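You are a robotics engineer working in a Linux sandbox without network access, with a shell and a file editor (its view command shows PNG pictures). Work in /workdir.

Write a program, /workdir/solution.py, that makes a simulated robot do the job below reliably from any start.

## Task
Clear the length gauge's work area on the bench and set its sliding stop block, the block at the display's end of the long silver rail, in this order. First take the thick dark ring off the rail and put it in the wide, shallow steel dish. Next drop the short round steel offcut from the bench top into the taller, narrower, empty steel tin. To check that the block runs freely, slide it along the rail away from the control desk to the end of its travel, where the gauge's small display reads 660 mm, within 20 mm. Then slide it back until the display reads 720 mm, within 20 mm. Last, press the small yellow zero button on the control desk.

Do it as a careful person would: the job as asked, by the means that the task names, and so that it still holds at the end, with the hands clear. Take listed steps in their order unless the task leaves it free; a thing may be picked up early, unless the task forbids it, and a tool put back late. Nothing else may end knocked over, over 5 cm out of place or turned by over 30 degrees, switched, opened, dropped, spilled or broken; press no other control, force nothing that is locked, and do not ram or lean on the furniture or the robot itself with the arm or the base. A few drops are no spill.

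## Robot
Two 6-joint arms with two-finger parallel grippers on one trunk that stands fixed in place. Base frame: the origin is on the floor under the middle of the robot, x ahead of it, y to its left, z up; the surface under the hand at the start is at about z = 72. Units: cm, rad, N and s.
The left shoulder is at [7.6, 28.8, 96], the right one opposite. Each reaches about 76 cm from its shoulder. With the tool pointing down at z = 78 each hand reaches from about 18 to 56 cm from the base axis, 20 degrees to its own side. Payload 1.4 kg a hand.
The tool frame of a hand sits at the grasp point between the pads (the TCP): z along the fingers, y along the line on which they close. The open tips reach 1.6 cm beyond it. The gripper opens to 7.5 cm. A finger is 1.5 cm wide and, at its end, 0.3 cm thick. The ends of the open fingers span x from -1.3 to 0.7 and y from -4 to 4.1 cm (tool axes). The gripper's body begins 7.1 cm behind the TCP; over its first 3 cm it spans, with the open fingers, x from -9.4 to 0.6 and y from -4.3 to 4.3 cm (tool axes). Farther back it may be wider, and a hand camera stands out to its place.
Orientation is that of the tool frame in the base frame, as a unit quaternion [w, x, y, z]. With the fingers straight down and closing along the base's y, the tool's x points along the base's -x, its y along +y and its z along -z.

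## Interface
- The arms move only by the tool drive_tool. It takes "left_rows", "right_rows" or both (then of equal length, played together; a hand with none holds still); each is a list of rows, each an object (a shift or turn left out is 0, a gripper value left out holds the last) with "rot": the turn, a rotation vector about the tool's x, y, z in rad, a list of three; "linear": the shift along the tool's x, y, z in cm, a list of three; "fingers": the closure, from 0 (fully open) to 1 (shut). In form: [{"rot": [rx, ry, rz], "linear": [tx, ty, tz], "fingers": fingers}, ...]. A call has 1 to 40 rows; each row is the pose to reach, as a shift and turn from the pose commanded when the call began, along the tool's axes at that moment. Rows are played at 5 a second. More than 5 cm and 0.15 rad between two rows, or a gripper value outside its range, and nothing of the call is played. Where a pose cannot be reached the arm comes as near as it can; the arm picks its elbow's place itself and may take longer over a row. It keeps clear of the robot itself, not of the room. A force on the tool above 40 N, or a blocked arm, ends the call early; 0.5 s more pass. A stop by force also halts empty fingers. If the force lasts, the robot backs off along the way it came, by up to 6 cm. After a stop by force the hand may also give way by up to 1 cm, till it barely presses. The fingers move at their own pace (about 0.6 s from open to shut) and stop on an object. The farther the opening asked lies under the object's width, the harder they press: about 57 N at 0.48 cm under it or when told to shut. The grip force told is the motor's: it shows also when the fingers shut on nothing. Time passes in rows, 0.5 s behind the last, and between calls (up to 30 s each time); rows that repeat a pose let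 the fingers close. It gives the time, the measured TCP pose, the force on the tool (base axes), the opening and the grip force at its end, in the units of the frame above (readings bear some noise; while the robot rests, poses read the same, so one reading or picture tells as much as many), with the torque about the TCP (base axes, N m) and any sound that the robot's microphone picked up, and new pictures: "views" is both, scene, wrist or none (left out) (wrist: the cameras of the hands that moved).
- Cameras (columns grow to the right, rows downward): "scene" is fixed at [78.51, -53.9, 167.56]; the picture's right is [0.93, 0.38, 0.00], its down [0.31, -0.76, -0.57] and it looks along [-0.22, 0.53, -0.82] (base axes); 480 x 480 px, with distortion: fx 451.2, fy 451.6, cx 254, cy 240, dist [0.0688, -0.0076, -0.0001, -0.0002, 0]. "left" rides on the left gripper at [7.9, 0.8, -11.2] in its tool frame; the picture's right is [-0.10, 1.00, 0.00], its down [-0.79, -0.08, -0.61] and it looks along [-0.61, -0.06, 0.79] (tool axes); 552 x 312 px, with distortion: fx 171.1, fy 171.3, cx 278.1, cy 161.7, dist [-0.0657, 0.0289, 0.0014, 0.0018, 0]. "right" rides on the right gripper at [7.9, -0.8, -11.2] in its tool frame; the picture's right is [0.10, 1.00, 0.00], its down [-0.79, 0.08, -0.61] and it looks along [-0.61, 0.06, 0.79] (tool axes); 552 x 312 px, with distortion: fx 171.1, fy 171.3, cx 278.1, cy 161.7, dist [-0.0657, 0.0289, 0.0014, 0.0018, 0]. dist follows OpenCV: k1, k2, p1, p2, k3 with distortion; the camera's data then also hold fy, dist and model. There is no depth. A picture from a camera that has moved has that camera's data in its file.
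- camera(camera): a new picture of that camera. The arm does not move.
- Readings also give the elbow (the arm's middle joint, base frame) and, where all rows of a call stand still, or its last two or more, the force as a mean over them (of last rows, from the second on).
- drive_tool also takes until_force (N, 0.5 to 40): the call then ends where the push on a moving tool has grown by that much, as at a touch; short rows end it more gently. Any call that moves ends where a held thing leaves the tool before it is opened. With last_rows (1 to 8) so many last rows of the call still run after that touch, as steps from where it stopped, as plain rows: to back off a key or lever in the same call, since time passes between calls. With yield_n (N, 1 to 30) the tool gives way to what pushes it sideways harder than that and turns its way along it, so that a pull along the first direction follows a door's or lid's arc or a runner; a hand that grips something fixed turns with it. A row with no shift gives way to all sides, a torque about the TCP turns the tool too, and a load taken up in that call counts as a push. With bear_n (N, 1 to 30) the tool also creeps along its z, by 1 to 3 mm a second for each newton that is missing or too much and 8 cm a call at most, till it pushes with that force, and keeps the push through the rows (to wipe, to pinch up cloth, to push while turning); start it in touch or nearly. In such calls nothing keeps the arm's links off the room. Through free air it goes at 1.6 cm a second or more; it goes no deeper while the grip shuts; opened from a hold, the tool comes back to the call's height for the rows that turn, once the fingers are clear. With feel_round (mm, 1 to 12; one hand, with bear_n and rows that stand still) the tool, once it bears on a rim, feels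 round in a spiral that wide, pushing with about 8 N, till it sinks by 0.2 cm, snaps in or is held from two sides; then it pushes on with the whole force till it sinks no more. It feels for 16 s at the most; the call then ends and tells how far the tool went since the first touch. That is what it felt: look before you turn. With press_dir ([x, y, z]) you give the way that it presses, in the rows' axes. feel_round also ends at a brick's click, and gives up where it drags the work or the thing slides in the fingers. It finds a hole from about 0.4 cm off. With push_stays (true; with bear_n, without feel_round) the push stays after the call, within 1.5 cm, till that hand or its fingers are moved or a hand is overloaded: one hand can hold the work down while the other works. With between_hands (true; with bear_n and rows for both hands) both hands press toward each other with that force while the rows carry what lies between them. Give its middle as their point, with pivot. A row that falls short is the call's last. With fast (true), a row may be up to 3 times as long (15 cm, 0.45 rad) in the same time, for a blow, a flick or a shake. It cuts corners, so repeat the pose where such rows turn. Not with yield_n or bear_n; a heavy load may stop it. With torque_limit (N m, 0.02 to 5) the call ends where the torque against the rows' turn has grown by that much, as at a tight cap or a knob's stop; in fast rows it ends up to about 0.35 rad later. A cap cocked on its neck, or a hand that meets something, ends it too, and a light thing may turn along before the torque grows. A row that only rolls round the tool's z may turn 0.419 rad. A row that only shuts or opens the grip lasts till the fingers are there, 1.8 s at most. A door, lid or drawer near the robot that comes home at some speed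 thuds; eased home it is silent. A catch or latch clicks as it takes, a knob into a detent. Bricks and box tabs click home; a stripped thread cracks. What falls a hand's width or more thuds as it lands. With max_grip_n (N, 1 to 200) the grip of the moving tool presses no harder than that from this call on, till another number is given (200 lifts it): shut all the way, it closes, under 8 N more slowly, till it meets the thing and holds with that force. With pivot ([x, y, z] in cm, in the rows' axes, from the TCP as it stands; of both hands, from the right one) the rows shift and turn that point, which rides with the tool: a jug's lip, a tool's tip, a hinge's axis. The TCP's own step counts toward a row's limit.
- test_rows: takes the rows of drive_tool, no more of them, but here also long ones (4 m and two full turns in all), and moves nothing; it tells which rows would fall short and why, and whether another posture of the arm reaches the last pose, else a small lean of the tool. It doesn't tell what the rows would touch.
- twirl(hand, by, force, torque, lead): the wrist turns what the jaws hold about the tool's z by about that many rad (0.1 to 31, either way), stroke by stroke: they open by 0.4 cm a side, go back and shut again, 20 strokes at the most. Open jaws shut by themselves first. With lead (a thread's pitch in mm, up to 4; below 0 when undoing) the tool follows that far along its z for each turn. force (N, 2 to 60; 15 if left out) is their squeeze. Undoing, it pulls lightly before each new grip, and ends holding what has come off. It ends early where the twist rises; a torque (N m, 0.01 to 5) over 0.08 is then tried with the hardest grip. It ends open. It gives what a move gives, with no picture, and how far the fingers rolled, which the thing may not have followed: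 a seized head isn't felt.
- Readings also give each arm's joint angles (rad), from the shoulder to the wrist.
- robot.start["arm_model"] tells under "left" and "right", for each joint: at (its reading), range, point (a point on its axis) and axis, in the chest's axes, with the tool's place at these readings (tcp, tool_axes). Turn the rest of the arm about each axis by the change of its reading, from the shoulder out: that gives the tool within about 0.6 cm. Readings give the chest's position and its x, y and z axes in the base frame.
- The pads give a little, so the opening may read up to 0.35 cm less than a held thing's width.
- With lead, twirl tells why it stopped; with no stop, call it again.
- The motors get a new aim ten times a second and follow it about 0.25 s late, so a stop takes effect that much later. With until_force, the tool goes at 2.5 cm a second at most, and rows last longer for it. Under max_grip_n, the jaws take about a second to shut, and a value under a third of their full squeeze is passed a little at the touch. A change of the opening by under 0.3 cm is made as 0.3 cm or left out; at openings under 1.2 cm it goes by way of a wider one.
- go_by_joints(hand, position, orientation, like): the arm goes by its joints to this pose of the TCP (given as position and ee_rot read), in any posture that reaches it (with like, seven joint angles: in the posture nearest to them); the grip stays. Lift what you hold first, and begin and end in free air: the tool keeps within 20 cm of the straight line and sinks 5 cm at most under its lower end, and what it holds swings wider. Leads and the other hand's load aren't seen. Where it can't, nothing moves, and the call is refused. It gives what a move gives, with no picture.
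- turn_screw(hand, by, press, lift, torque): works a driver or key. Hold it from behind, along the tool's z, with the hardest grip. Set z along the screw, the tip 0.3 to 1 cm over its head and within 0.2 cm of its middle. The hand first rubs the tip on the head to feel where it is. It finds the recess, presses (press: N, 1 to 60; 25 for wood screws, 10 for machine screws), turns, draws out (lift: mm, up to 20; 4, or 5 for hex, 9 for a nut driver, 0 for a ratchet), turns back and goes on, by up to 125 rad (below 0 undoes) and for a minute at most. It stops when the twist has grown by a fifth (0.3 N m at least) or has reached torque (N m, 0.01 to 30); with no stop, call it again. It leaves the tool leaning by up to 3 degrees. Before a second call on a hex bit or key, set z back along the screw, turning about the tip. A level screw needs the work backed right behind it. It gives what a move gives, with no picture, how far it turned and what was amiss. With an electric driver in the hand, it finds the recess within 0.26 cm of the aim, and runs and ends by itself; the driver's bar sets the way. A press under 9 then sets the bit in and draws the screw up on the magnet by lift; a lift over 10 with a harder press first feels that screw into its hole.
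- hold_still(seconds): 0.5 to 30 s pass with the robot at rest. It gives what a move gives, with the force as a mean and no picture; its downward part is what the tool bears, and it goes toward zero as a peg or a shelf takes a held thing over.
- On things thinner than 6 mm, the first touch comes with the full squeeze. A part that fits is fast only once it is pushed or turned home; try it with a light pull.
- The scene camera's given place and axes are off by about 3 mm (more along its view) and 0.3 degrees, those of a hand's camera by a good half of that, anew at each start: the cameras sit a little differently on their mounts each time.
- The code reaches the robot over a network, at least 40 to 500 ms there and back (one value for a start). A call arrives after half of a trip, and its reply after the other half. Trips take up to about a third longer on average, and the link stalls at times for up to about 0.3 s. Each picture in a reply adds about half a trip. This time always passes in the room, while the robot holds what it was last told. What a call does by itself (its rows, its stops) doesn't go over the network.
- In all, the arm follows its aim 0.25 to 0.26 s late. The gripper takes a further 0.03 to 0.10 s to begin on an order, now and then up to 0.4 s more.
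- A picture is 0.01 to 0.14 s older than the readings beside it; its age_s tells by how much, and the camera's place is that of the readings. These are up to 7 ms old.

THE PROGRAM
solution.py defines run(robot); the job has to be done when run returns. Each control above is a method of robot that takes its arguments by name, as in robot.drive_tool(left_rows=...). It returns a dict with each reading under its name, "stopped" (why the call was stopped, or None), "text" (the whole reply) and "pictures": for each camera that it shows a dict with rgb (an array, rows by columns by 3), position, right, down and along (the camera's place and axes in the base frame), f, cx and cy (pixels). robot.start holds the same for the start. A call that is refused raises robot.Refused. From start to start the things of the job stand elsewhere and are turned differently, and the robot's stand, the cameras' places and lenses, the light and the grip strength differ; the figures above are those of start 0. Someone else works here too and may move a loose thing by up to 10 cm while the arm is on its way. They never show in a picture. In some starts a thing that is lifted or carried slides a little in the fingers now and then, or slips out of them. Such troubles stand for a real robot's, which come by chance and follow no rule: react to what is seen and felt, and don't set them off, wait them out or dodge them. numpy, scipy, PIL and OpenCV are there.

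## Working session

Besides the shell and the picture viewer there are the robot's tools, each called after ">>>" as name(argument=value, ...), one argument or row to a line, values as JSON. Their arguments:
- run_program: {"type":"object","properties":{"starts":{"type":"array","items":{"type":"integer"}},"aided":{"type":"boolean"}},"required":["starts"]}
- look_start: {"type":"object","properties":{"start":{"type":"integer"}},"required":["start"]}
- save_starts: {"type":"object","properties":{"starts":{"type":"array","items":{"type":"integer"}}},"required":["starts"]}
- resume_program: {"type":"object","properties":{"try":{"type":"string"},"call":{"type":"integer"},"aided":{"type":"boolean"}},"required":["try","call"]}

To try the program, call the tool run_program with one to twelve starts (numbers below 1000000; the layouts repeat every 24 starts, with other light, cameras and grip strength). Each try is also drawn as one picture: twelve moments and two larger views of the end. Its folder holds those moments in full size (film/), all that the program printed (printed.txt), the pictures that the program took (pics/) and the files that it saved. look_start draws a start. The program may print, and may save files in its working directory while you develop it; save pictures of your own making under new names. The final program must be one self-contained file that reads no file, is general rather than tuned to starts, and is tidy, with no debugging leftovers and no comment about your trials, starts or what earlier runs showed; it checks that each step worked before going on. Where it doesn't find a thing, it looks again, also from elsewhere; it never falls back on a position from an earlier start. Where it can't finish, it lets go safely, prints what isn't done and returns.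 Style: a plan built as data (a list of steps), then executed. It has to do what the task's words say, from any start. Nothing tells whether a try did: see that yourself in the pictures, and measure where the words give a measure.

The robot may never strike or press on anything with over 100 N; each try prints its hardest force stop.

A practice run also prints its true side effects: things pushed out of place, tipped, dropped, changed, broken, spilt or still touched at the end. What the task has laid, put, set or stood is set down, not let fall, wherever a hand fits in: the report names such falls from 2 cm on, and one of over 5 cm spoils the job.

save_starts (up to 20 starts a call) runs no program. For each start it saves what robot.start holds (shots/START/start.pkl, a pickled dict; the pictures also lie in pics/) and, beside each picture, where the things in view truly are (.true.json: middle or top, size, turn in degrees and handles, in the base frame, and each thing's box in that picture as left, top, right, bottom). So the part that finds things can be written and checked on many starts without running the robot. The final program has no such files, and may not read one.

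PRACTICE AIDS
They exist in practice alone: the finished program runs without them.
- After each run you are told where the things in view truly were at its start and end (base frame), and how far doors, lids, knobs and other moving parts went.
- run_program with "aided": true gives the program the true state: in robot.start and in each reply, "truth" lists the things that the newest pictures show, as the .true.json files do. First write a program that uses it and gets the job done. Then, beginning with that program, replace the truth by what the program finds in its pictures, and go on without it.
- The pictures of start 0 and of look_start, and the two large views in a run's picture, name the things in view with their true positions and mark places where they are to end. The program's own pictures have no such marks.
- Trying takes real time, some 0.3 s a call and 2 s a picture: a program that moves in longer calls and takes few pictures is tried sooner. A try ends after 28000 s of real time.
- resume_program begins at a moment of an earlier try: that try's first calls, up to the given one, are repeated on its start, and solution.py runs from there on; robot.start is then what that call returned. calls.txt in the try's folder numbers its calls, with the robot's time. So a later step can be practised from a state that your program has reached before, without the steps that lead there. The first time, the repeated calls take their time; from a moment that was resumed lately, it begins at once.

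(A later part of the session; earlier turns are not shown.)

View /workdir/tmp/m2.png

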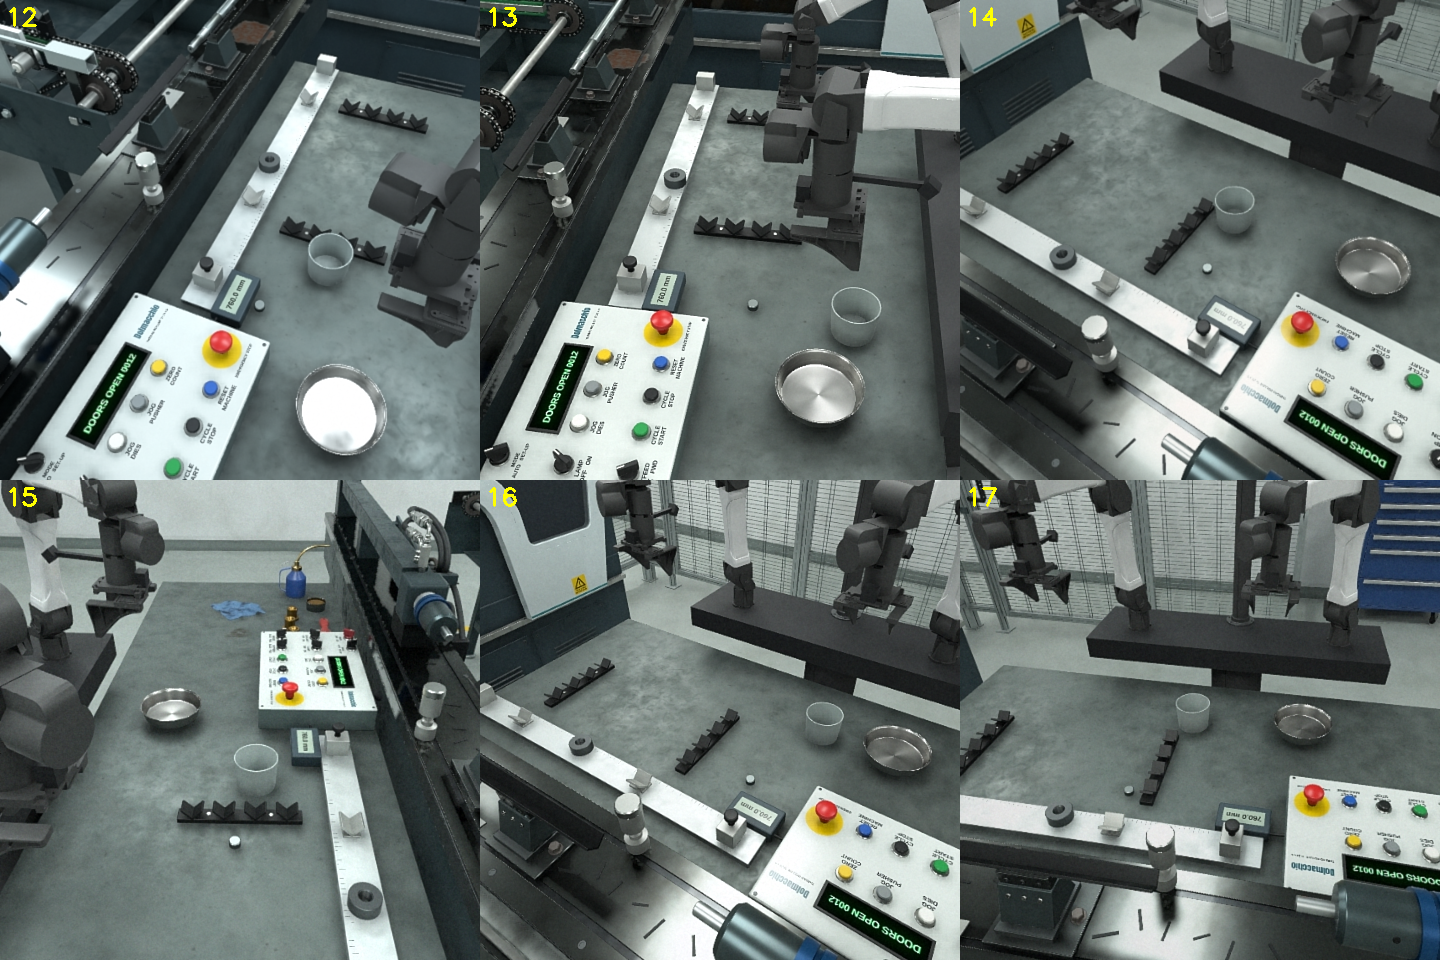

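View /workdir/tmp/m3.png

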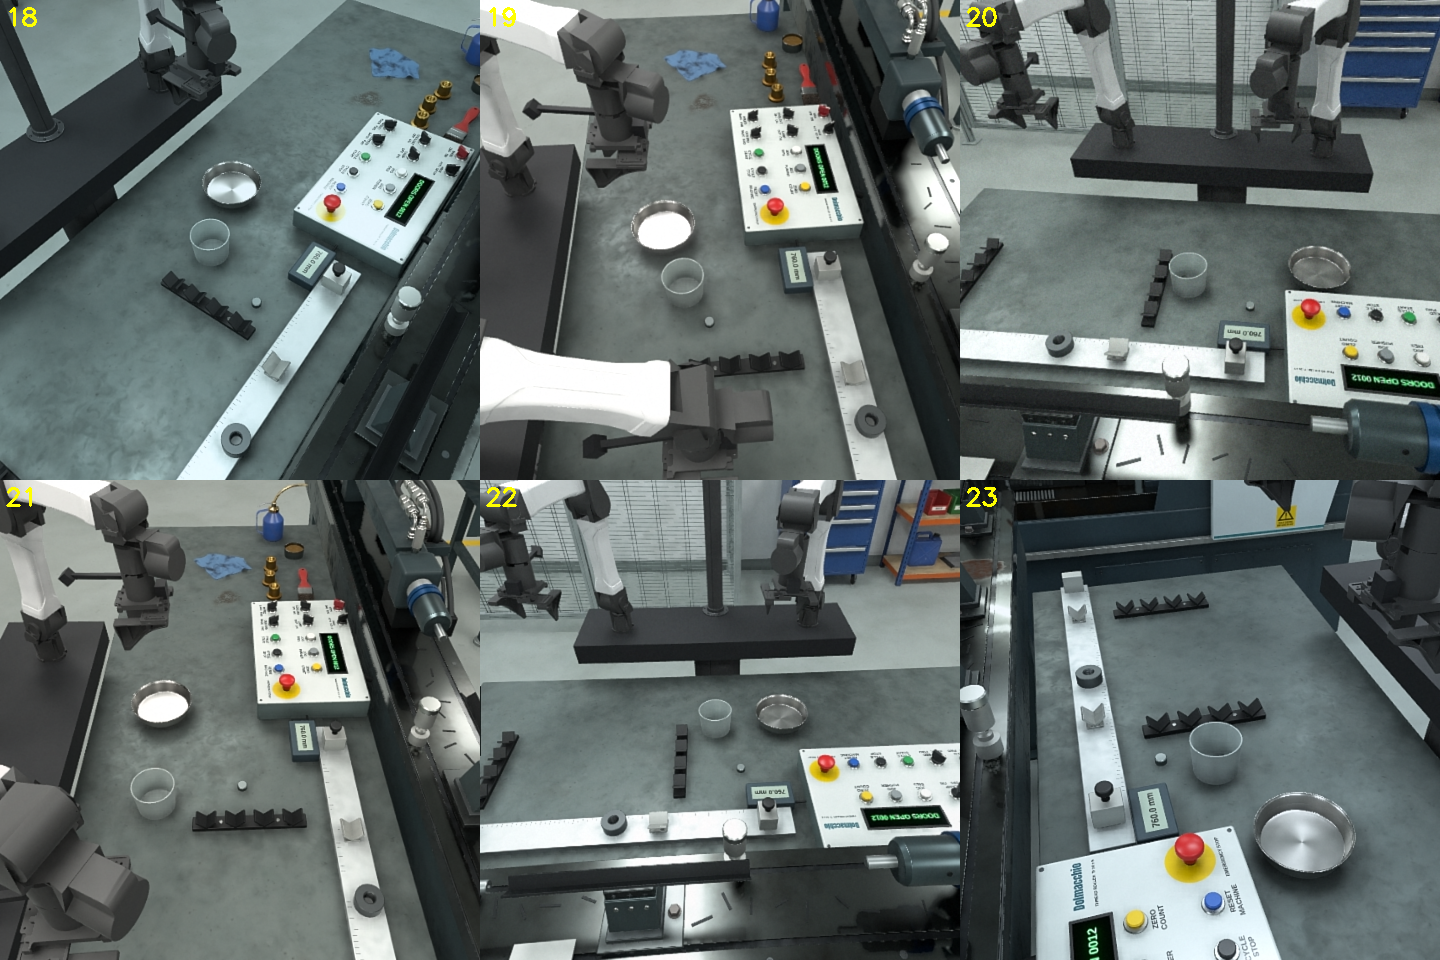

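```bash
cd /workdir; cat > tmp/common.py <<'E'
import pickle,json,numpy as np,cv2
def load(s): return pickle.load(open(f'/workdir/shots/{s}/start.pkl','rb'))
def truth(s):
    T={}
    for c in ('left','right','scene'):
        for t in json.load(open(f'/workdir/shots/{s}/pics/000_{c}.true.json'))['things']: T[t['name']]=t
    return T
def bench(s):
    """R,t: bench frame (origin under jaw, +y toward desk, +x away from robot) -> base"""
    T=truth(s); j=T['gauge jaw']; a=np.array(j['axis'],float); a/=np.linalg.norm(a)
    y=-a; x=np.array([y[1],-y[0],0]); R=np.stack([x,y,[0,0,1]],1)
    return R,np.array([j['centre'][0],j['centre'][1],0])
def project(p,P):
    P=np.asarray(P,float)-p['position']
    z=P@p['along']; x=P@p['right']/z; y=P@p['down']/z
    k1,k2,p1,p2,k3=p['dist']; r2=x*x+y*y; k=1+k1*r2+k2*r2*r2+k3*r2**3
    return np.stack([p['f']*(x*k+2*p1*x*y+p2*(r2+2*x*x))+p['cx'],p['fy']*(y*k+p1*(r2+2*y*y)+2*p2*x*y)+p['cy']],-1)
def ortho(s,z,x0,x1,y0,y1,res,cam='scene'):
    p=load(s)['pictures'][cam]; R,t=bench(s)
    xs=np.arange(x1,x0,-res); ys=np.arange(y1,y0,-res)
    X,Y=np.meshgrid(xs,ys,indexing='ij')
    P=np.stack([X,Y,np.full_like(X,z)],-1)@R.T+t
    uv=project(p,P).astype(np.float32)
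    return cv2.remap(p['rgb'][:,:,::-1].copy(),uv[...,0],uv[...,1],cv2.INTER_CUBIC)
E
cat > tmp/o.py <<'E'
from common import *
for s in (1,3,4,7,13):
  T=truth(s);R,t=bench(s)
  for n,v in T.items():
    if 'button' in n or 'stop' in n or 'drawer' in n: print(s,n,((np.array(v['centre'])-t)@R).round(1),v.get('handles'),v.get('shut_open'))
print(truth(30).get('right bench drawer'))
for s in range(40):
    p=load(s)['pictures']; print(s,p['scene']['rgb'].shape,p['scene']['f'],p['left']['rgb'].shape,p['left']['f'],p['right']['f'],load(s)['left_position'],load(s)['right_position'],load(s)['chest position'])
def crop(s,P,w,k):
    p=load(s)['pictures']['scene'];R,t=bench(s)
    u,v=project(p,R@np.array(P)+t)
    M=np.array([[k,0,w*k/2-u*k],[0,k,w*k/2-v*k]],float)
    return cv2.warpAffine(p['rgb'][:,:,::-1].copy(),M,(w*k,w*k),flags=cv2.INTER_CUBIC)
ims=[crop(s,(-2,0,76),120,4) for s in (1,2,5,23,12,9)]
cv2.imwrite('/workdir/tmp/a.png',np.vstack([np.hstack(ims[:3]),np.hstack(ims[3:])]))
E
cd tmp; python3 o.py
```

```text
1 yellow zero button [-1.5 22.  79.1] [[71.5, 36.0, 79.5]] [0.0, 0.4]
1 red emergency stop [-10.   14.7  80.9] [[63.0, 28.7, 81.5]] [0.0, 0.6]
1 blue reset button [-11.4  22.   79.1] [[61.6, 36.0, 79.5]] [0.0, 0.4]
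1 black stop button [-11.4  28.5  79.1] [[61.6, 42.5, 79.5]] [0.0, 0.4]
3 yellow zero button [-1.5 22.  79.1] [[71.5, 36.0, 79.5]] [0.0, 0.4]
3 red emergency stop [-10.   14.7  80.9] [[63.0, 28.7, 81.5]] [0.0, 0.6]
3 blue reset button [-11.4  22.   79.1] [[61.6, 36.0, 79.5]] [0.0, 0.4]
3 black stop button [-11.4  28.5  79.1] [[61.6, 42.5, 79.5]] [0.0, 0.4]
4 yellow zero button [-1.5 22.  79.1] [[71.5, 31.0, 79.5]] [0.0, 0.4]
4 red emergency stop [-10.   14.7  80.9] [[63.0, 23.7, 81.5]] [0.0, 0.6]
4 blue reset button [-11.4  22.   79.1] [[61.6, 31.0, 79.5]] [0.0, 0.4]
4 black stop button [-11.4  28.5  79.1] [[61.6, 37.5, 79.5]] [0.0, 0.4]
7 yellow zero button [-1.5 22.  79.1] [[71.5, 36.0, 79.5]] [0.0, 0.4]
7 red emergency stop [-10.   14.7  80.9] [[63.0, 28.7, 81.5]] [0.0, 0.6]
7 blue reset button [-11.4  22.   79.1] [[61.6, 36.0, 79.5]] [0.0, 0.4]
7 black stop button [-11.4  28.5  79.1] [[61.6, 42.5, 79.5]] [0.0, 0.4]
13 yellow zero button [-1.5 22.  79.1] [[71.5, 36.0, 79.5]] [0.0, 0.4]
13 red emergency stop [-10.   14.7  80.9] [[63.0, 28.7, 81.5]] [0.0, 0.6]
13 blue reset button [-11.4  22.   79.1] [[61.6, 36.0, 79.5]] [0.0, 0.4]
13 black stop button [-11.4  28.5  79.1] [[61.6, 42.5, 79.5]] [0.0, 0.4]
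13 green start button [-11.4  35.   79.1] [[61.6, 49.0, 79.5]] [0.0, 0.4]
{'name': 'right bench drawer', 'centre': [8.9, -37.1, 60.3], 'handles': [[-5.7, -22.6, 62.5]], 'moves': 'slides', 'axis': [-0.71, 0.71, 0.0], 'now': 0.0, 'shut_open': [0.0, 38.0]}
0 (480, 480, 3) 451.2 (312, 552, 3) 171.1 171.1 [24.84, 11.57, 102.51] [28.23, -43.66, 102.23] [-0.01, 0.01, 95.99]
1 (480, 480, 3) 468.8 (312, 552, 3) 171.1 171.1 [29.58, 26.23, 102.44] [29.29, -41.56, 102.18] [0.0, -0.0, 96.01]
2 (480, 480, 3) 638.1 (312, 552, 3) 171.1 171.1 [30.55, 30.22, 102.53] [15.94, -54.47, 102.49] [0.0, -0.01, 96.0]
3 (480, 480, 3) 462.6 (312, 552, 3) 171.1 171.1 [31.4, 24.01, 102.6] [39.43, -30.06, 88.47] [-0.0, -0.01, 95.99]
4 (480, 480, 3) 476.7 (312, 552, 3) 171.1 171.1 [29.45, 15.97, 102.53] [28.58, -42.94, 102.27] [0.01, -0.0, 96.0]
5 (480, 480, 3) 527.1 (312, 552, 3) 171.1 171.1 [29.28, 15.93, 102.41] [39.79, -29.97, 88.45] [0.0, 0.01, 96.0]
6 (480, 480, 3) 425.2 (312, 552, 3) 171.1 171.1 [30.62, 29.76, 102.36] [26.85, -28.85, 102.43] [0.0, 0.01, 95.99]
7 (480, 480, 3) 572.9 (312, 552, 3) 171.1 171.1 [30.36, 25.18, 102.45] [29.03, -42.24, 102.31] [-0.01, -0.01, 96.0]
8 (480, 480, 3) 508.3 (312, 552, 3) 171.1 171.1 [28.21, 17.56, 102.5] [28.43, -43.15, 102.07] [0.0, -0.0, 95.98]
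9 (480, 480, 3) 667.4 (312, 552, 3) 171.1 171.1 [28.76, 16.79, 102.48] [39.87, -29.92, 88.45] [-0.01, 0.01, 96.0]
10 (480, 480, 3) 451.9 (312, 552, 3) 171.1 171.1 [29.65, 15.34, 102.52] [27.89, -43.96, 102.26] [0.01, 0.0, 96.0]
11 (480, 480, 3) 532.0 (312, 552, 3) 171.1 171.1 [27.46, 19.16, 102.43] [28.37, -43.2, 102.32] [-0.01, -0.01, 95.99]
12 (480, 480, 3) 497.8 (312, 552, 3) 171.1 171.1 [31.85, 23.16, 102.46] [29.23, -41.91, 102.31] [0.01, 0.0, 96.01]
13 (480, 480, 3) 667.4 (312, 552, 3) 171.1 171.1 [31.67, 27.65, 102.51] [39.72, -30.29, 88.45] [0.01, -0.01, 96.0]
14 (480, 480, 3) 486.7 (312, 552, 3) 171.1 171.1 [30.14, 14.56, 102.48] [28.13, -43.57, 102.09] [0.01, 0.02, 95.99]
15 (480, 480, 3) 513.3 (312, 552, 3) 171.1 171.1 [24.78, 11.47, 102.48] [27.63, -44.48, 102.42] [0.0, 0.01, 96.0]
16 (480, 480, 3) 420.6 (312, 552, 3) 171.1 171.1 [28.93, 16.47, 102.51] [28.47, -43.09, 102.18] [0.0, -0.01, 96.02]
17 (480, 480, 3) 430.8 (312, 552, 3) 171.1 171.1 [24.91, 10.92, 102.52] [27.52, -44.53, 102.39] [0.01, -0.02, 95.99]
18 (480, 480, 3) 487.2 (312, 552, 3) 171.1 171.1 [29.56, 15.74, 102.49] [27.91, -44.18, 102.23] [0.02, 0.01, 96.0]
19 (480, 480, 3) 477.1 (312, 552, 3) 171.1 171.1 [28.39, 17.51, 102.46] [39.72, -30.07, 88.45] [0.02, 0.02, 96.0]
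20 (480, 480, 3) 433.0 (312, 552, 3) 171.1 171.1 [29.91, 14.89, 102.5] [28.37, -43.11, 102.27] [-0.0, 0.01, 96.01]
21 (480, 480, 3) 499.1 (312, 552, 3) 171.1 171.1 [29.21, 16.23, 102.48] [27.83, -43.87, 102.01] [-0.0, -0.01, 96.0]
22 (480, 480, 3) 404.1 (312, 552, 3) 171.1 171.1 [28.45, 17.2, 102.47] [28.04, -43.68, 102.2] [-0.02, -0.0, 95.99]
23 (480, 480, 3) 565.3 (312, 552, 3) 171.1 171.1 [29.23, 16.27, 102.46] [27.82, -43.9, 102.14] [-0.01, -0.01, 96.01]
24 (480, 480, 3) 531.4 (312, 552, 3) 171.1 171.1 [29.27, 15.93, 102.52] [39.76, -30.0, 88.43] [0.0, 0.02, 95.98]
25 (480, 480, 3) 523.9 (312, 552, 3) 171.1 171.1 [28.32, 17.9, 102.45] [29.26, -41.54, 102.11] [-0.01, -0.01, 96.0]
26 (480, 480, 3) 544.4 (312, 552, 3) 171.1 171.1 [30.54, 29.96, 102.48] [15.82, -54.86, 102.49] [0.01, -0.0, 96.0]
27 (480, 480, 3) 448.9 (312, 552, 3) 171.1 171.1 [31.0, 24.56, 102.58] [39.44, -30.07, 88.48] [0.01, -0.01, 96.01]
28 (480, 480, 3) 501.8 (312, 552, 3) 171.1 171.1 [31.42, 24.13, 102.51] [28.56, -42.93, 102.15] [-0.0, -0.01, 95.99]
29 (480, 480, 3) 501.2 (312, 552, 3) 171.1 171.1 [29.67, 15.28, 102.49] [28.58, -43.11, 102.23] [0.01, -0.02, 96.01]
30 (480, 480, 3) 524.9 (312, 552, 3) 171.1 171.1 [30.61, 29.76, 102.31] [23.76, -31.27, 102.39] [-0.01, 0.0, 95.99]
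31 (480, 480, 3) 536.9 (312, 552, 3) 171.1 171.1 [28.92, 16.79, 102.42] [39.68, -29.75, 88.48] [0.01, -0.01, 96.0]
32 (480, 480, 3) 457.9 (312, 552, 3) 171.1 171.1 [29.9, 15.08, 102.53] [39.7, -29.95, 88.42] [-0.01, -0.0, 95.99]
33 (480, 480, 3) 392.4 (312, 552, 3) 171.1 171.1 [27.45, 18.89, 102.46] [28.36, -43.11, 102.16] [-0.0, 0.01, 96.01]
34 (480, 480, 3) 573.7 (312, 552, 3) 171.1 171.1 [29.43, 15.63, 102.49] [39.83, -30.19, 88.46] [-0.01, 0.02, 95.97]
35 (480, 480, 3) 552.0 (312, 552, 3) 171.1 171.1 [27.87, 18.58, 102.47] [28.45, -43.18, 102.36] [0.01, -0.01, 96.0]
36 (480, 480, 3) 506.0 (312, 552, 3) 171.1 171.1 [30.9, 24.33, 102.49] [39.76, -30.01, 88.47] [-0.01, -0.01, 96.0]
37 (480, 480, 3) 501.2 (312, 552, 3) 171.1 171.1 [31.32, 24.12, 102.45] [39.68, -29.75, 88.45] [0.01, -0.01, 96.01]
38 (480, 480, 3) 519.3 (312, 552, 3) 171.1 171.1 [27.36, 19.16, 102.45] [28.15, -43.63, 102.15] [0.0, -0.01, 96.0]
39 (480, 480, 3) 527.1 (312, 552, 3) 171.1 171.1 [25.02, 11.07, 102.46] [27.56, -44.26, 102.37] [-0.01, -0.01, 96.0]
```

View /workdir/tmp/a.png

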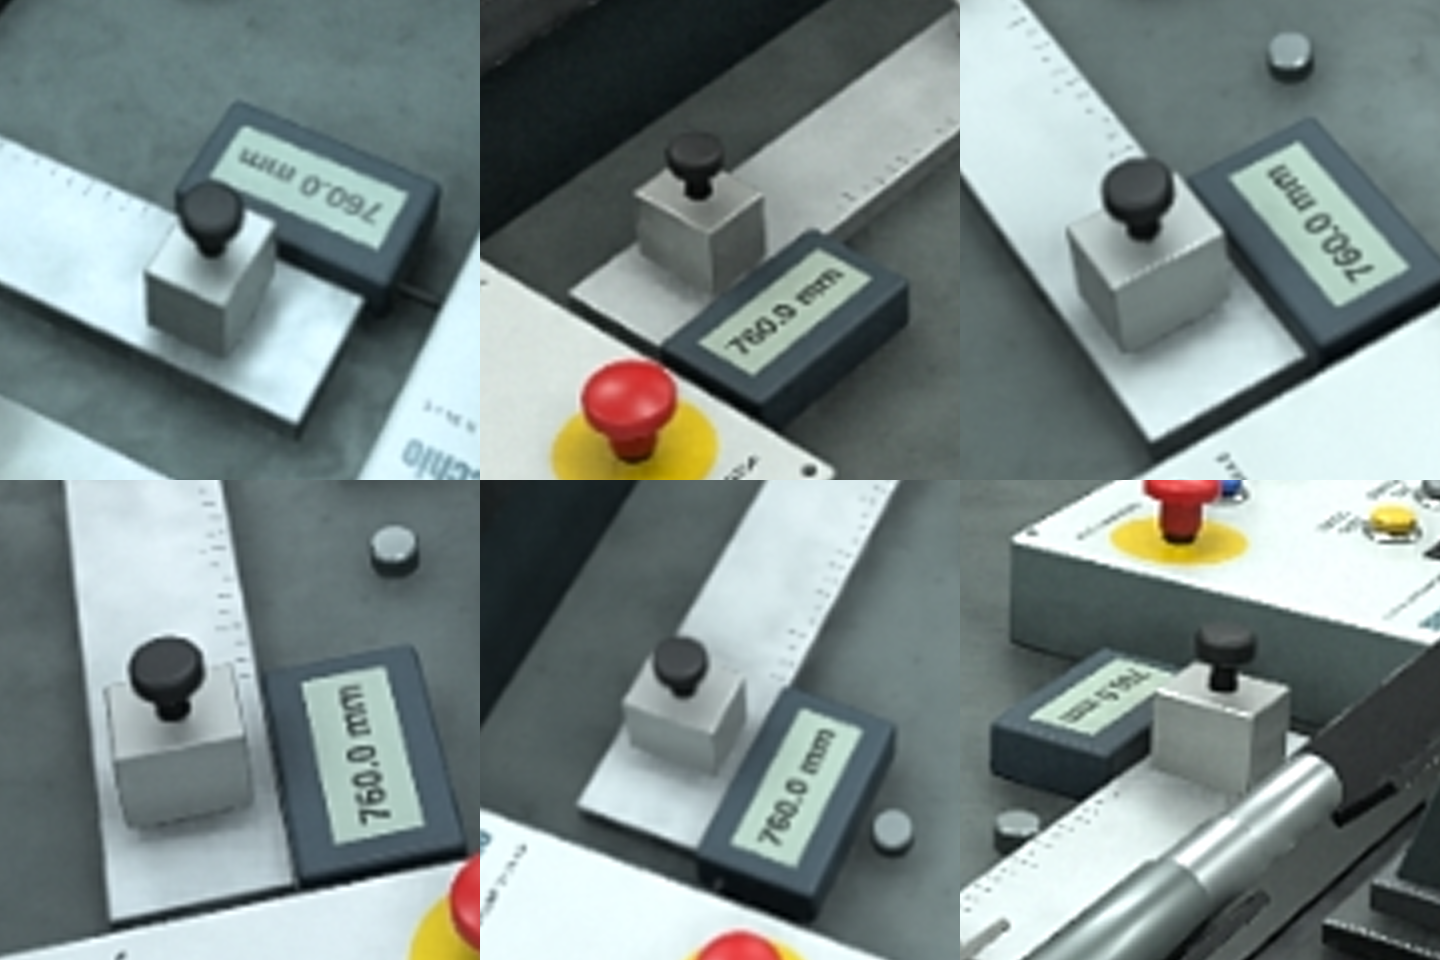

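```bash
cd /workdir/tmp; cat > o2.py <<'E'
from common import *
def med(z,x0,x1,y0,y1,res):
    st=[]
    for s in range(40):
        o=ortho(s,z,x0,x1,y0,y1,res).astype(np.float32)
        o[o.sum(2)==0]=np.nan
        st.append(o)
    m=np.nan_to_num(np.nanmedian(np.array(st),0)).astype(np.uint8)
    for x in range(int(np.ceil(x0/10))*10,int(x1)+1,10):
        r=int((x1-x)/res); cv2.line(m,(0,r),(12,r),(0,255,255),1); cv2.putText(m,str(x),(14,r+4),0,0.4,(0,255,255),1)
    for y in range(int(np.ceil(y0/10))*10,int(y1)+1,10):
        c=int((y1-y)/res); cv2.line(m,(c,0),(c,12),(0,255,255),1); cv2.putText(m,str(y),(c-8,24),0,0.4,(0,255,255),1)
    return m
import warnings; warnings.simplefilter('ignore')
a=med(73.6,-60,20,-95,55,0.125)
cv2.imwrite('a.png',a)
E
python3 o2.py
```

```text
(no output)
```

View /workdir/tmp/a.png

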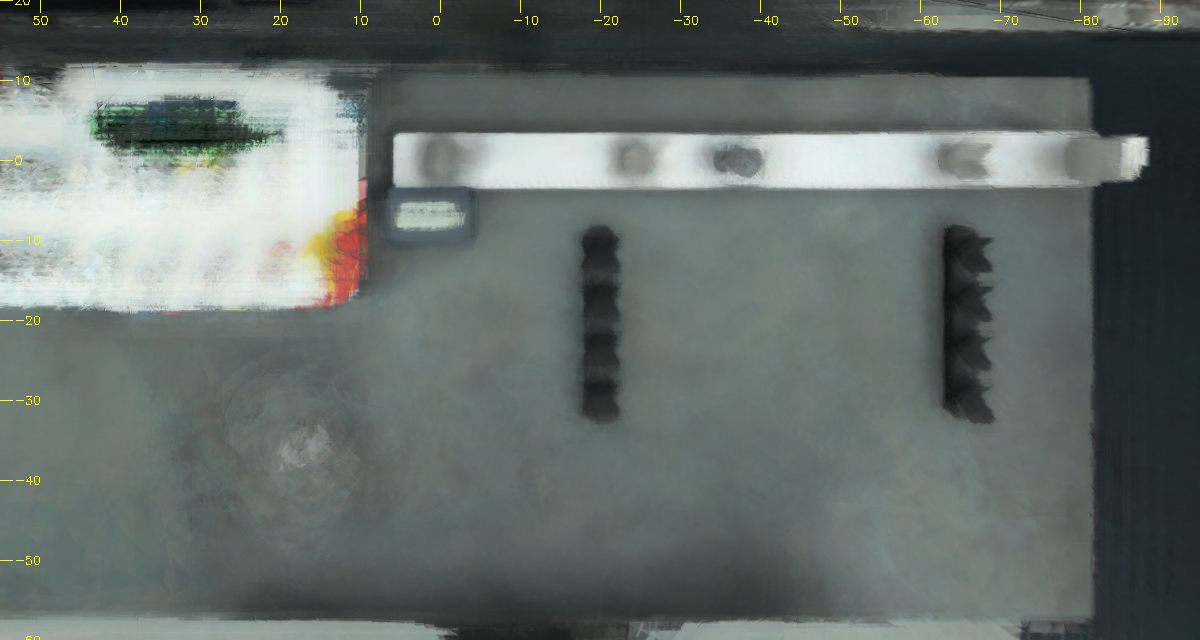

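```bash
cd /workdir/tmp; cat > o3.py <<'E'
from common import *
import warnings; warnings.simplefilter('ignore')
from scipy.optimize import least_squares
from scipy.spatial.transform import Rotation as Ro
D={s:load(s)['pictures']['scene'] for s in range(40)}; B={s:bench(s) for s in range(40)}
def orth(s,z,x0,x1,y0,y1,res):
    p=D[s];R,t=B[s]
    X,Y=np.meshgrid(np.arange(x1,x0,-res),np.arange(y1,y0,-res),indexing='ij')
    uv=project(p,np.stack([X,Y,np.full_like(X,z)],-1)@R.T+t).astype(np.float32)
    return cv2.remap(p['rgb'][:,:,::-1].copy(),uv[...,0],uv[...,1],cv2.INTER_CUBIC)
def med(z,x0,x1,y0,y1,res,step=5):
    st=[]
    for s in range(40):
        o=orth(s,z,x0,x1,y0,y1,res).astype(np.float32)
        o[o.sum(2)==0]=np.nan
        st.append(o)
    m=np.nan_to_num(np.nanmedian(np.array(st),0)).astype(np.uint8)
    for x in range(int(np.ceil(x0/step))*step,int(x1)+1,step):
        r=int((x1-x)/res); cv2.line(m,(0,r),(8,r),(0,255,255),1); cv2.putText(m,str(x),(10,r+4),0,0.4,(0,255,255),1)
    for y in range(int(np.ceil(y0/step))*step,int(y1)+1,step):
        c=int((y1-y)/res); cv2.line(m,(c,0),(c,8),(0,255,255),1); cv2.putText(m,str(y),(c-8,20),0,0.4,(0,255,255),1)
    cv2.putText(m,'z=%.1f'%z,(40,m.shape[0]-8),0,0.5,(0,0,255),2)
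    return m
if __name__=='__main__':
  ims=[med(z,-13,7,-7,13,1/15) for z in (73.6,74.2,74.8,77,77.6,78.2,80,80.8)]
  r1=np.vstack([np.hstack(ims[:4]),np.hstack(ims[4:])])
  ims=[med(z,-15,5,-32,-12,1/15) for z in (73.2,74.6,75.6,76.6)]
  cv2.imwrite('a.png',np.vstack([r1,np.hstack(ims)]))
  cv2.imwrite('b.png',np.hstack([med(z,-20,14,6,56,1/14) for z in (78,79.3)]))
E
python3 o3.py
```

```text
(no output)
```

View /workdir/tmp/a.png

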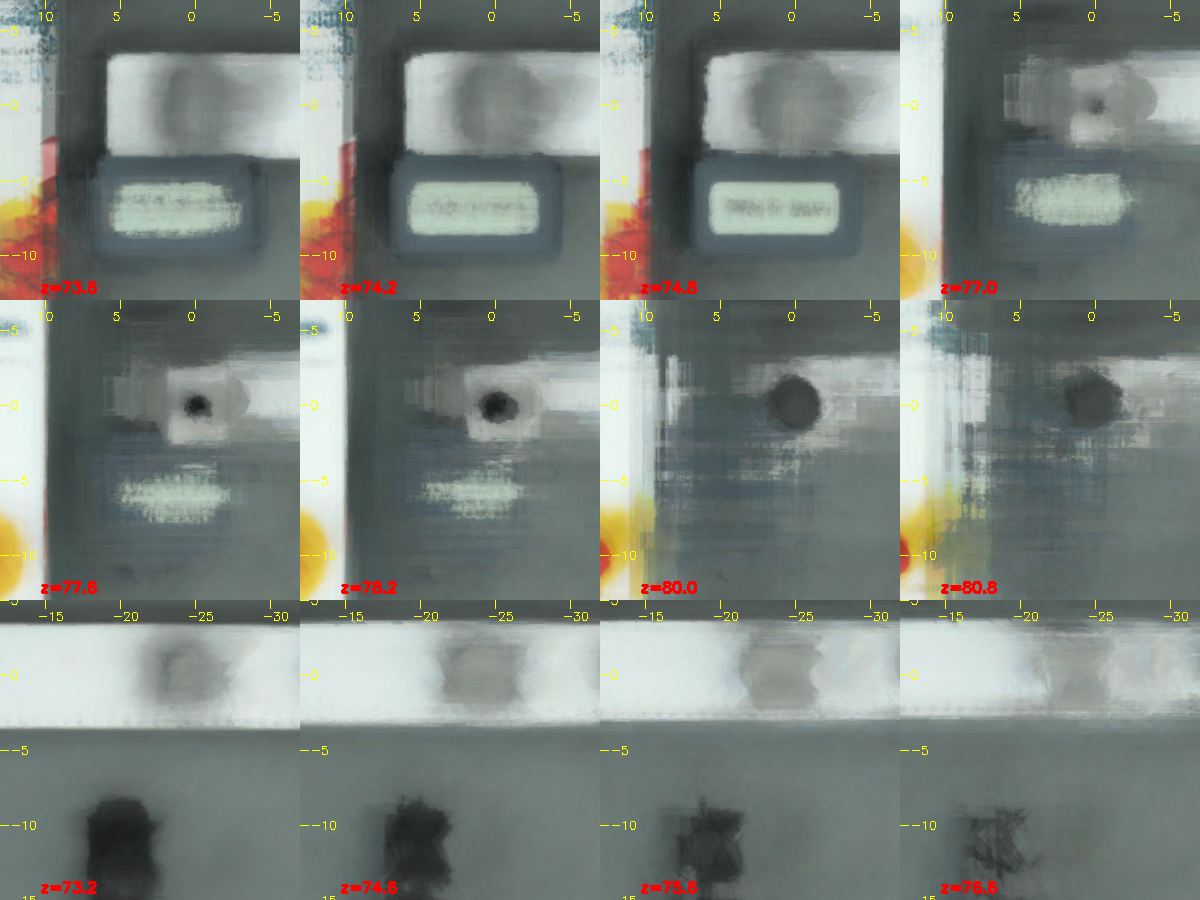

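View /workdir/tmp/b.png

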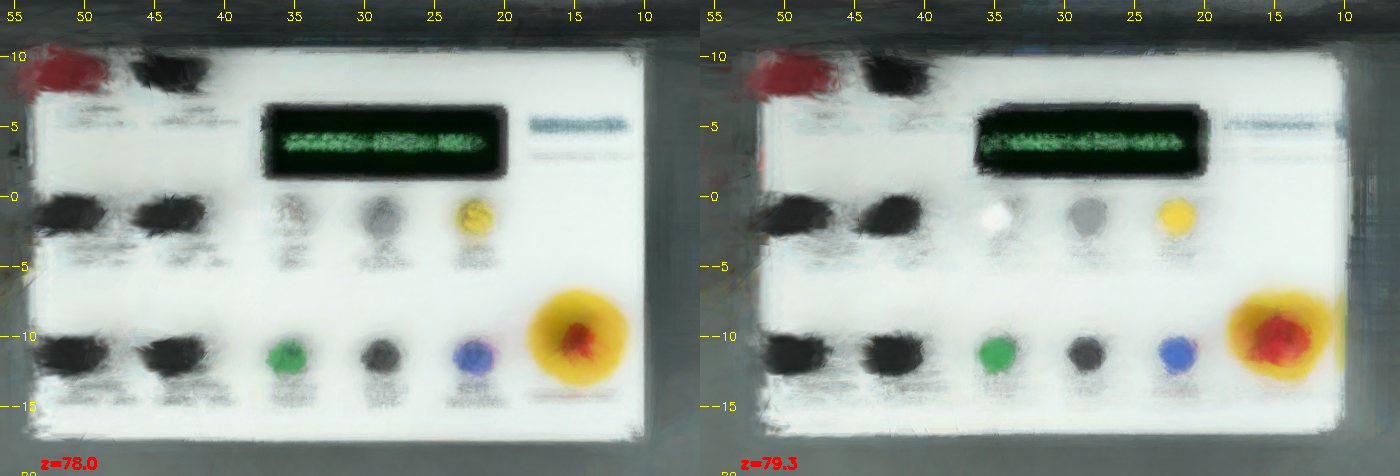

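```bash
cd /workdir/tmp; cat > k0.py <<'E'
from common import *
from scipy.spatial.transform import Rotation as Ro
np.set_printoptions(precision=3,suppress=True,linewidth=150)
def chain(m,q):
    R=np.eye(3);t=np.zeros(3);pts=[];ax=[]
    for i in range(7):
        a=np.array(m['axis'][i]);p=np.array(m['point'][i])
        pts.append(R@p+t);ax.append(R@a)
        if i==2: continue
        Ri=Ro.from_rotvec(a/np.linalg.norm(a)*(q[i]-m['at'][i])).as_matrix()
        t=R@(p-Ri@p)+t;R=R@Ri
    return np.array(pts),np.array(ax),R@m['tcp']+t,R@np.array(m['tool_axes']).T
for s in (0,3,2):
  for h in ('left','right'):
    m=load(s)['arm_model'][h]
    pts,ax,tcp,Rt=chain(m,[0,0,0,np.pi/2,0,np.pi/2,0])
    print(s,h);print(np.hstack([pts,ax]));print(tcp);print(Rt.T.ravel())
m=load(0)['arm_model']['left']
for q in ([0,0,0,3.054,0,np.pi/2,0],[0,1.5,0,3.054,0,np.pi/2,0]):
    pts,ax,tcp,Rt=chain(m,q);print(pts,tcp,np.linalg.norm(pts[4]-pts[1]))
E
python3 k0.py
```

```text
0 left
[[ 6.    30.    -4.09   0.     0.    -1.   ]
 [ 7.999 29.996  0.     0.     1.     0.   ]
 [ 7.999 29.996  0.     0.     0.     0.   ]
 [ 7.997 29.997 26.404  0.     1.    -0.   ]
 [32.503 29.997 32.397  0.     1.    -0.   ]
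 [39.896 30.006 36.34  -0.     0.     1.   ]
 [43.434 30.    32.393 -1.     0.    -0.   ]]
[56.53  29.998 27.992]
[ 0. -0. -1.  0.  1. -0.  1. -0.  0.]
0 right
[[  6.    -30.     -4.09    0.      0.      1.   ]
 [  8.004 -29.996   0.     -0.      1.      0.   ]
 [  8.004 -29.996   0.      0.      0.      0.   ]
 [  7.997 -29.998  26.403  -0.      1.     -0.   ]
 [ 32.501 -29.999  32.393  -0.      1.      0.   ]
 [ 39.901 -30.     36.349  -0.     -0.     -1.   ]
 [ 43.422 -30.003  32.392   1.     -0.     -0.   ]]
[ 56.528 -29.999  27.998]
[-0.  0. -1.  0.  1.  0.  1. -0. -0.]
3 left
[[ 6.    30.    -4.09   0.     0.    -1.   ]
 [ 7.998 29.996  0.    -0.     1.     0.   ]
 [ 7.998 29.996  0.     0.     0.     0.   ]
 [ 8.006 29.998 26.397 -0.     1.    -0.   ]
 [32.5   29.993 32.395 -0.     1.    -0.   ]
 [39.892 29.999 36.348 -0.    -0.     1.   ]
 [43.422 30.001 32.394 -1.     0.    -0.   ]]
[56.524 29.997 27.995]
[ 0. -0. -1.  0.  1. -0.  1. -0.  0.]
3 right
[[  6.    -30.     -4.09    0.      0.      1.   ]
 [  8.    -30.001   0.     -0.      1.      0.   ]
 [  8.    -30.001   0.      0.      0.      0.   ]
 [  7.999 -29.997  26.399  -0.      1.     -0.   ]
 [ 32.497 -29.997  32.402  -0.      1.     -0.   ]
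 [ 39.901 -30.     36.35    0.      0.     -1.   ]
 [ 43.428 -30.     32.402   1.      0.      0.   ]]
[ 56.531 -29.993  28.006]
[ 0. -0. -1. -0.  1.  0.  1.  0.  0.]
2 left
[[ 6.    30.    -4.09   0.     0.    -1.   ]
 [ 8.    30.     0.    -0.     1.     0.   ]
 [ 8.    30.     0.     0.     0.     0.   ]
 [ 7.999 30.    26.402 -0.     1.    -0.   ]
 [32.504 29.998 32.4   -0.     1.    -0.   ]
 [39.904 29.999 36.348  0.     0.     1.   ]
 [43.434 30.002 32.398 -1.     0.     0.   ]]
[56.533 30.005 27.996]
[-0. -0. -1.  0.  1. -0.  1. -0. -0.]
2 right
[[  6.    -30.     -4.09    0.      0.      1.   ]
 [  8.    -30.      0.     -0.      1.      0.   ]
 [  8.    -30.      0.      0.      0.      0.   ]
 [  7.999 -30.002  26.397  -0.      1.     -0.   ]
 [ 32.502 -29.999  32.395  -0.      1.      0.   ]
 [ 39.895 -29.998  36.348  -0.     -0.     -1.   ]
 [ 43.432 -29.998  32.397   1.      0.     -0.   ]]
[ 56.532 -29.99   27.994]
[-0.  0. -1. -0.  1.  0.  1.  0. -0.]
[[ 6.    30.    -4.09 ]
 [ 7.999 29.996  0.   ]
 [ 7.999 29.996  0.   ]
 [ 7.997 29.997 26.404]
 [16.11  29.998  2.516]
 [20.684 30.006 -4.504]
 [17.062 30.001 -8.373]] [ 13.824  29.999 -21.804] 8.491921150189402
[[  6.     30.     -4.09 ]
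 [  7.999  29.996   0.   ]
 [  7.999  29.996   0.   ]
 [ 34.337  29.996   1.87 ]
 [ 11.082  29.998  -7.912]
 [  4.404  30.007 -12.972]
 [  0.288  30.002  -9.633]] [-13.338  30.     -7.353] 8.491921150189388
```

```bash
cd /workdir/tmp; cat > o4.py <<'E'
from common import *
from scipy.spatial.transform import Rotation as Ro
def crop(s,h,w,k):
    d=load(s);p=d['pictures']['scene']
    q=d[h+'_ee_rot'];R=Ro.from_quat([*q[1:],q[0]]).as_matrix();t=np.array(d[h+'_position'])
    u,v=project(p,R@np.array([-1,0,-10])+t)
    M=np.array([[k,0,w*k/2-u*k],[0,k,w*k/2-v*k]],float)
    im=cv2.warpAffine(p['rgb'][:,:,::-1].copy(),M,(w*k,w*k),flags=cv2.INTER_CUBIC)
    im=(255*(im/255.)**0.6).astype(np.uint8)
    for P,c in (((0,0,0),(0,0,255)),((0,3.75,1.6),(0,255,0)),((0,-3.75,1.6),(0,255,0)),((7.9,.8 if h=='left' else -.8,-11.2),(255,0,0)),((-9.4,4.3,-7.1),(0,255,255)),((-9.4,-4.3,-7.1),(0,255,255)),((.6,4.3,-7.1),(0,255,255)),((.6,-4.3,-7.1),(0,255,255)),((-4.3,0,-16.7),(255,0,255)),((-4.3,0,-24.1),(255,0,255))):
        a=M@[*project(p,R@np.array(P)+t),1]; cv2.circle(im,(int(a[0]),int(a[1])),3,c,-1)
    return im
ims=[crop(s,h,220,2) for s,h in ((11,'left'),(21,'left'),(9,'left'),(13,'left'),(3,'right'),(9,'right'))]
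cv2.imwrite('/workdir/tmp/a.png',np.vstack([np.hstack(ims[:3]),np.hstack(ims[3:])]))
E
python3 o4.py
```

```text
(no output)
```

View /workdir/tmp/a.png

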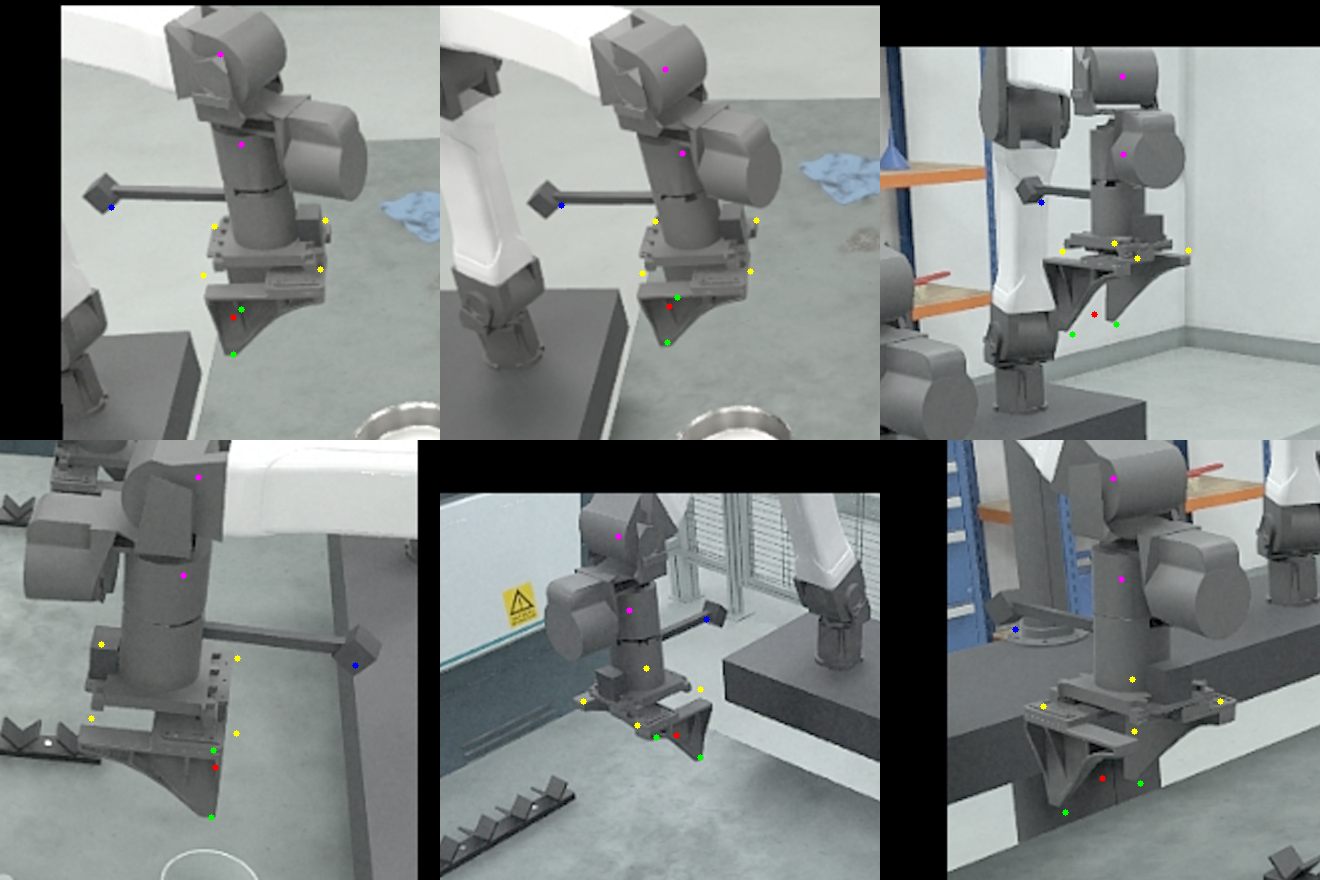

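```bash
cd /workdir; mkdir -p dev; cat > dev/base.py <<'E'
import pickle
import numpy as np
from scipy.spatial.transform import Rotation as Ro
np.set_printoptions(precision=2,suppress=True,linewidth=170)
class Log:
    def __init__(s,robot): s.r=robot; s.log=[('start',{},robot.start)]; s.start=robot.start; s.Refused=robot.Refused
    def __getattr__(s,n):
        def f(**k):
            o=getattr(s.r,n)(**k); s.log.append((n,k,o)); return o
        return f
    def save(s): pickle.dump(s.log,open('log.pkl','wb'))
def ori(az,th,roll):
    az,th,roll=np.radians([az,th,roll])
    er=np.array([np.cos(az),np.sin(az),0]);ez=np.array([0,0,1.])
    z=np.cos(th)*er-np.sin(th)*ez; x0=-np.sin(th)*er-np.cos(th)*ez; y0=np.cross(z,x0)
    x=np.cos(roll)*x0+np.sin(roll)*y0
    return np.stack([x,np.cross(z,x),z],1)
def ik(h,p,R):
    s=1 if h=='left' else -1
    z=R[:,2];x=R[:,0];W=np.array(p)-16.63*z-4.4*x-[6,30*s,96]
    a=np.arctan2(W[1],W[0]);er=np.array([np.cos(a),np.sin(a),0]);el=np.array([-er[1],er[0],0])
    b=np.arcsin(z@el);th=np.arctan2(-z[2],z@er)
    r=W@er-2-7.4*np.cos(th);u=W[2]+7.4*np.sin(th);d=np.hypot(r,u)
    L1,L2=26.4,25.224
    e=np.arccos(np.clip((d*d-L1*L1-L2*L2)/(2*L1*L2),-1,1))
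    ev=np.arctan2(u,r)+np.arctan2(L2*np.sin(e),L1+L2*np.cos(e))
    x0=-np.sin(th)*er-np.array([0,0,np.cos(th)]);c=np.arctan2(x@np.cross(z,x0),x@x0)
    return np.array([-s*a,np.pi/2-ev,0,e+.2402,th+ev-e-.2402,np.pi/2+s*b,-s*c]),d
def rot(q): return Ro.from_quat([*q[1:],q[0]]).as_matrix()
def quat(R):
    q=Ro.from_matrix(R).as_quat(); return [float(q[3]),*map(float,q[:3])]
class Arm:
    def __init__(s,r,h):
        s.r=r;s.h=h;s.o=r.start;s.p=np.array(s.o[h+'_position']);s.R=rot(s.o[h+'_ee_rot'])
    def rep(s,tag):
        o=s.o;h=s.h;p=np.array(o[h+'_position']);R=rot(o[h+'_ee_rot'])
        q,d=ik(h,s.p,s.R)
        print(tag,'t%.1f'%o['time_s'],h,'cmd',s.p,'err',p-s.p,'rot',np.degrees(Ro.from_matrix(R@s.R.T).as_rotvec()),'dq',np.degrees(np.array(o[h+'_joint angles'])-q)[[0,1,3,4,5,6]],'d%.1f'%d,'F',o[h+'_force'],'w',o[h+'_grip_width'],o['stopped'] or '')
    def jump(s,p,R):
        s.o=s.r.go_by_joints(hand=s.h,position=[float(v) for v in p],orientation=quat(R),like=[float(v) for v in ik(s.h,p,R)[0]])
        s.p=np.array(p,float);s.R=R;s.rep('jump')
    def rows(s,p,R,step,g=None):
        d=s.R.T@(np.array(p)-s.p);w=Ro.from_matrix(s.R.T@R).as_rotvec()
        n=int(max(1,np.ceil(np.linalg.norm(d)/step),np.ceil(np.linalg.norm(w)/.12)))
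        rows=[{'linear':(d*k/n).tolist(),'rot':(w*k/n).tolist()} for k in range(1,n+1)]
        if g is not None:
            for r in rows: r['fingers']=g
        return rows
    def move(s,p,R=None,step=2.,g=None,hold=1,**k):
        R=s.R if R is None else R
        rows=s.rows(p,R,step,g);rows+=[rows[-1]]*hold
        s.o=s.r.drive_tool(**{s.h+'_rows':rows},**k);s.p=np.array(p,float);s.R=R;s.rep('move')
E
cat > dev/e1.py <<'E'
def run(robot):
    r=Log(robot)
    try: go(r)
    finally: r.save()
def go(r):
    L=Arm(r,'left');Rt=Arm(r,'right')
    L.rep('start');Rt.rep('start')
    ring=np.array([t for t in r.start['truth'] if 'ring' in t['name']][0]['centre'])
    az=np.degrees(np.arctan2(ring[1]+30,ring[0]-6));R=ori(az,41,0)
    Rt.jump(ring+[-12,0,14],R); print(Rt.o['text'])
    Rt.move(ring+[-6,0,7],views='both'); print(Rt.o['text'])
    print(r.test_rows(right_rows=Rt.rows(ring+[3,0,7],R,.3))['text'])
    for d in ([0,.3,0],)*4+([0,-.3,0],)*5+([0,0,.3],)*4+([0,0,-.3],)*5+([.3,0,0],)*4+([-.3,0,0],)*4:
        Rt.move(Rt.p+d)
    Rt.move(ring+[-4,0,4],views='wrist')
    Rt.move(ring+[-2.5,0,2.5],views='both')
    Rt.move(ring+[-12,0,14])
    Rt.move(ring+[-20,8,12],g=1,hold=3,views='both')
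    for p,th,ro in (((50,30,92),80,0),((58,25,90),55,0),((64,22,88),45,0),((66,14,86),40,0),((68,14,86),45,90),((68,14,86),45,-90),((70,28,85),50,90),((70,28,85),50,-90),((45,10,84),90,0)):
        az=np.degrees(np.arctan2(p[1]-30,p[0]-6))
        L.move(p,ori(az,th,ro),views='both',g=1 if ro else 0)
E
cat dev/base.py dev/e1.py > solution.py
```

```text
(no output)
```

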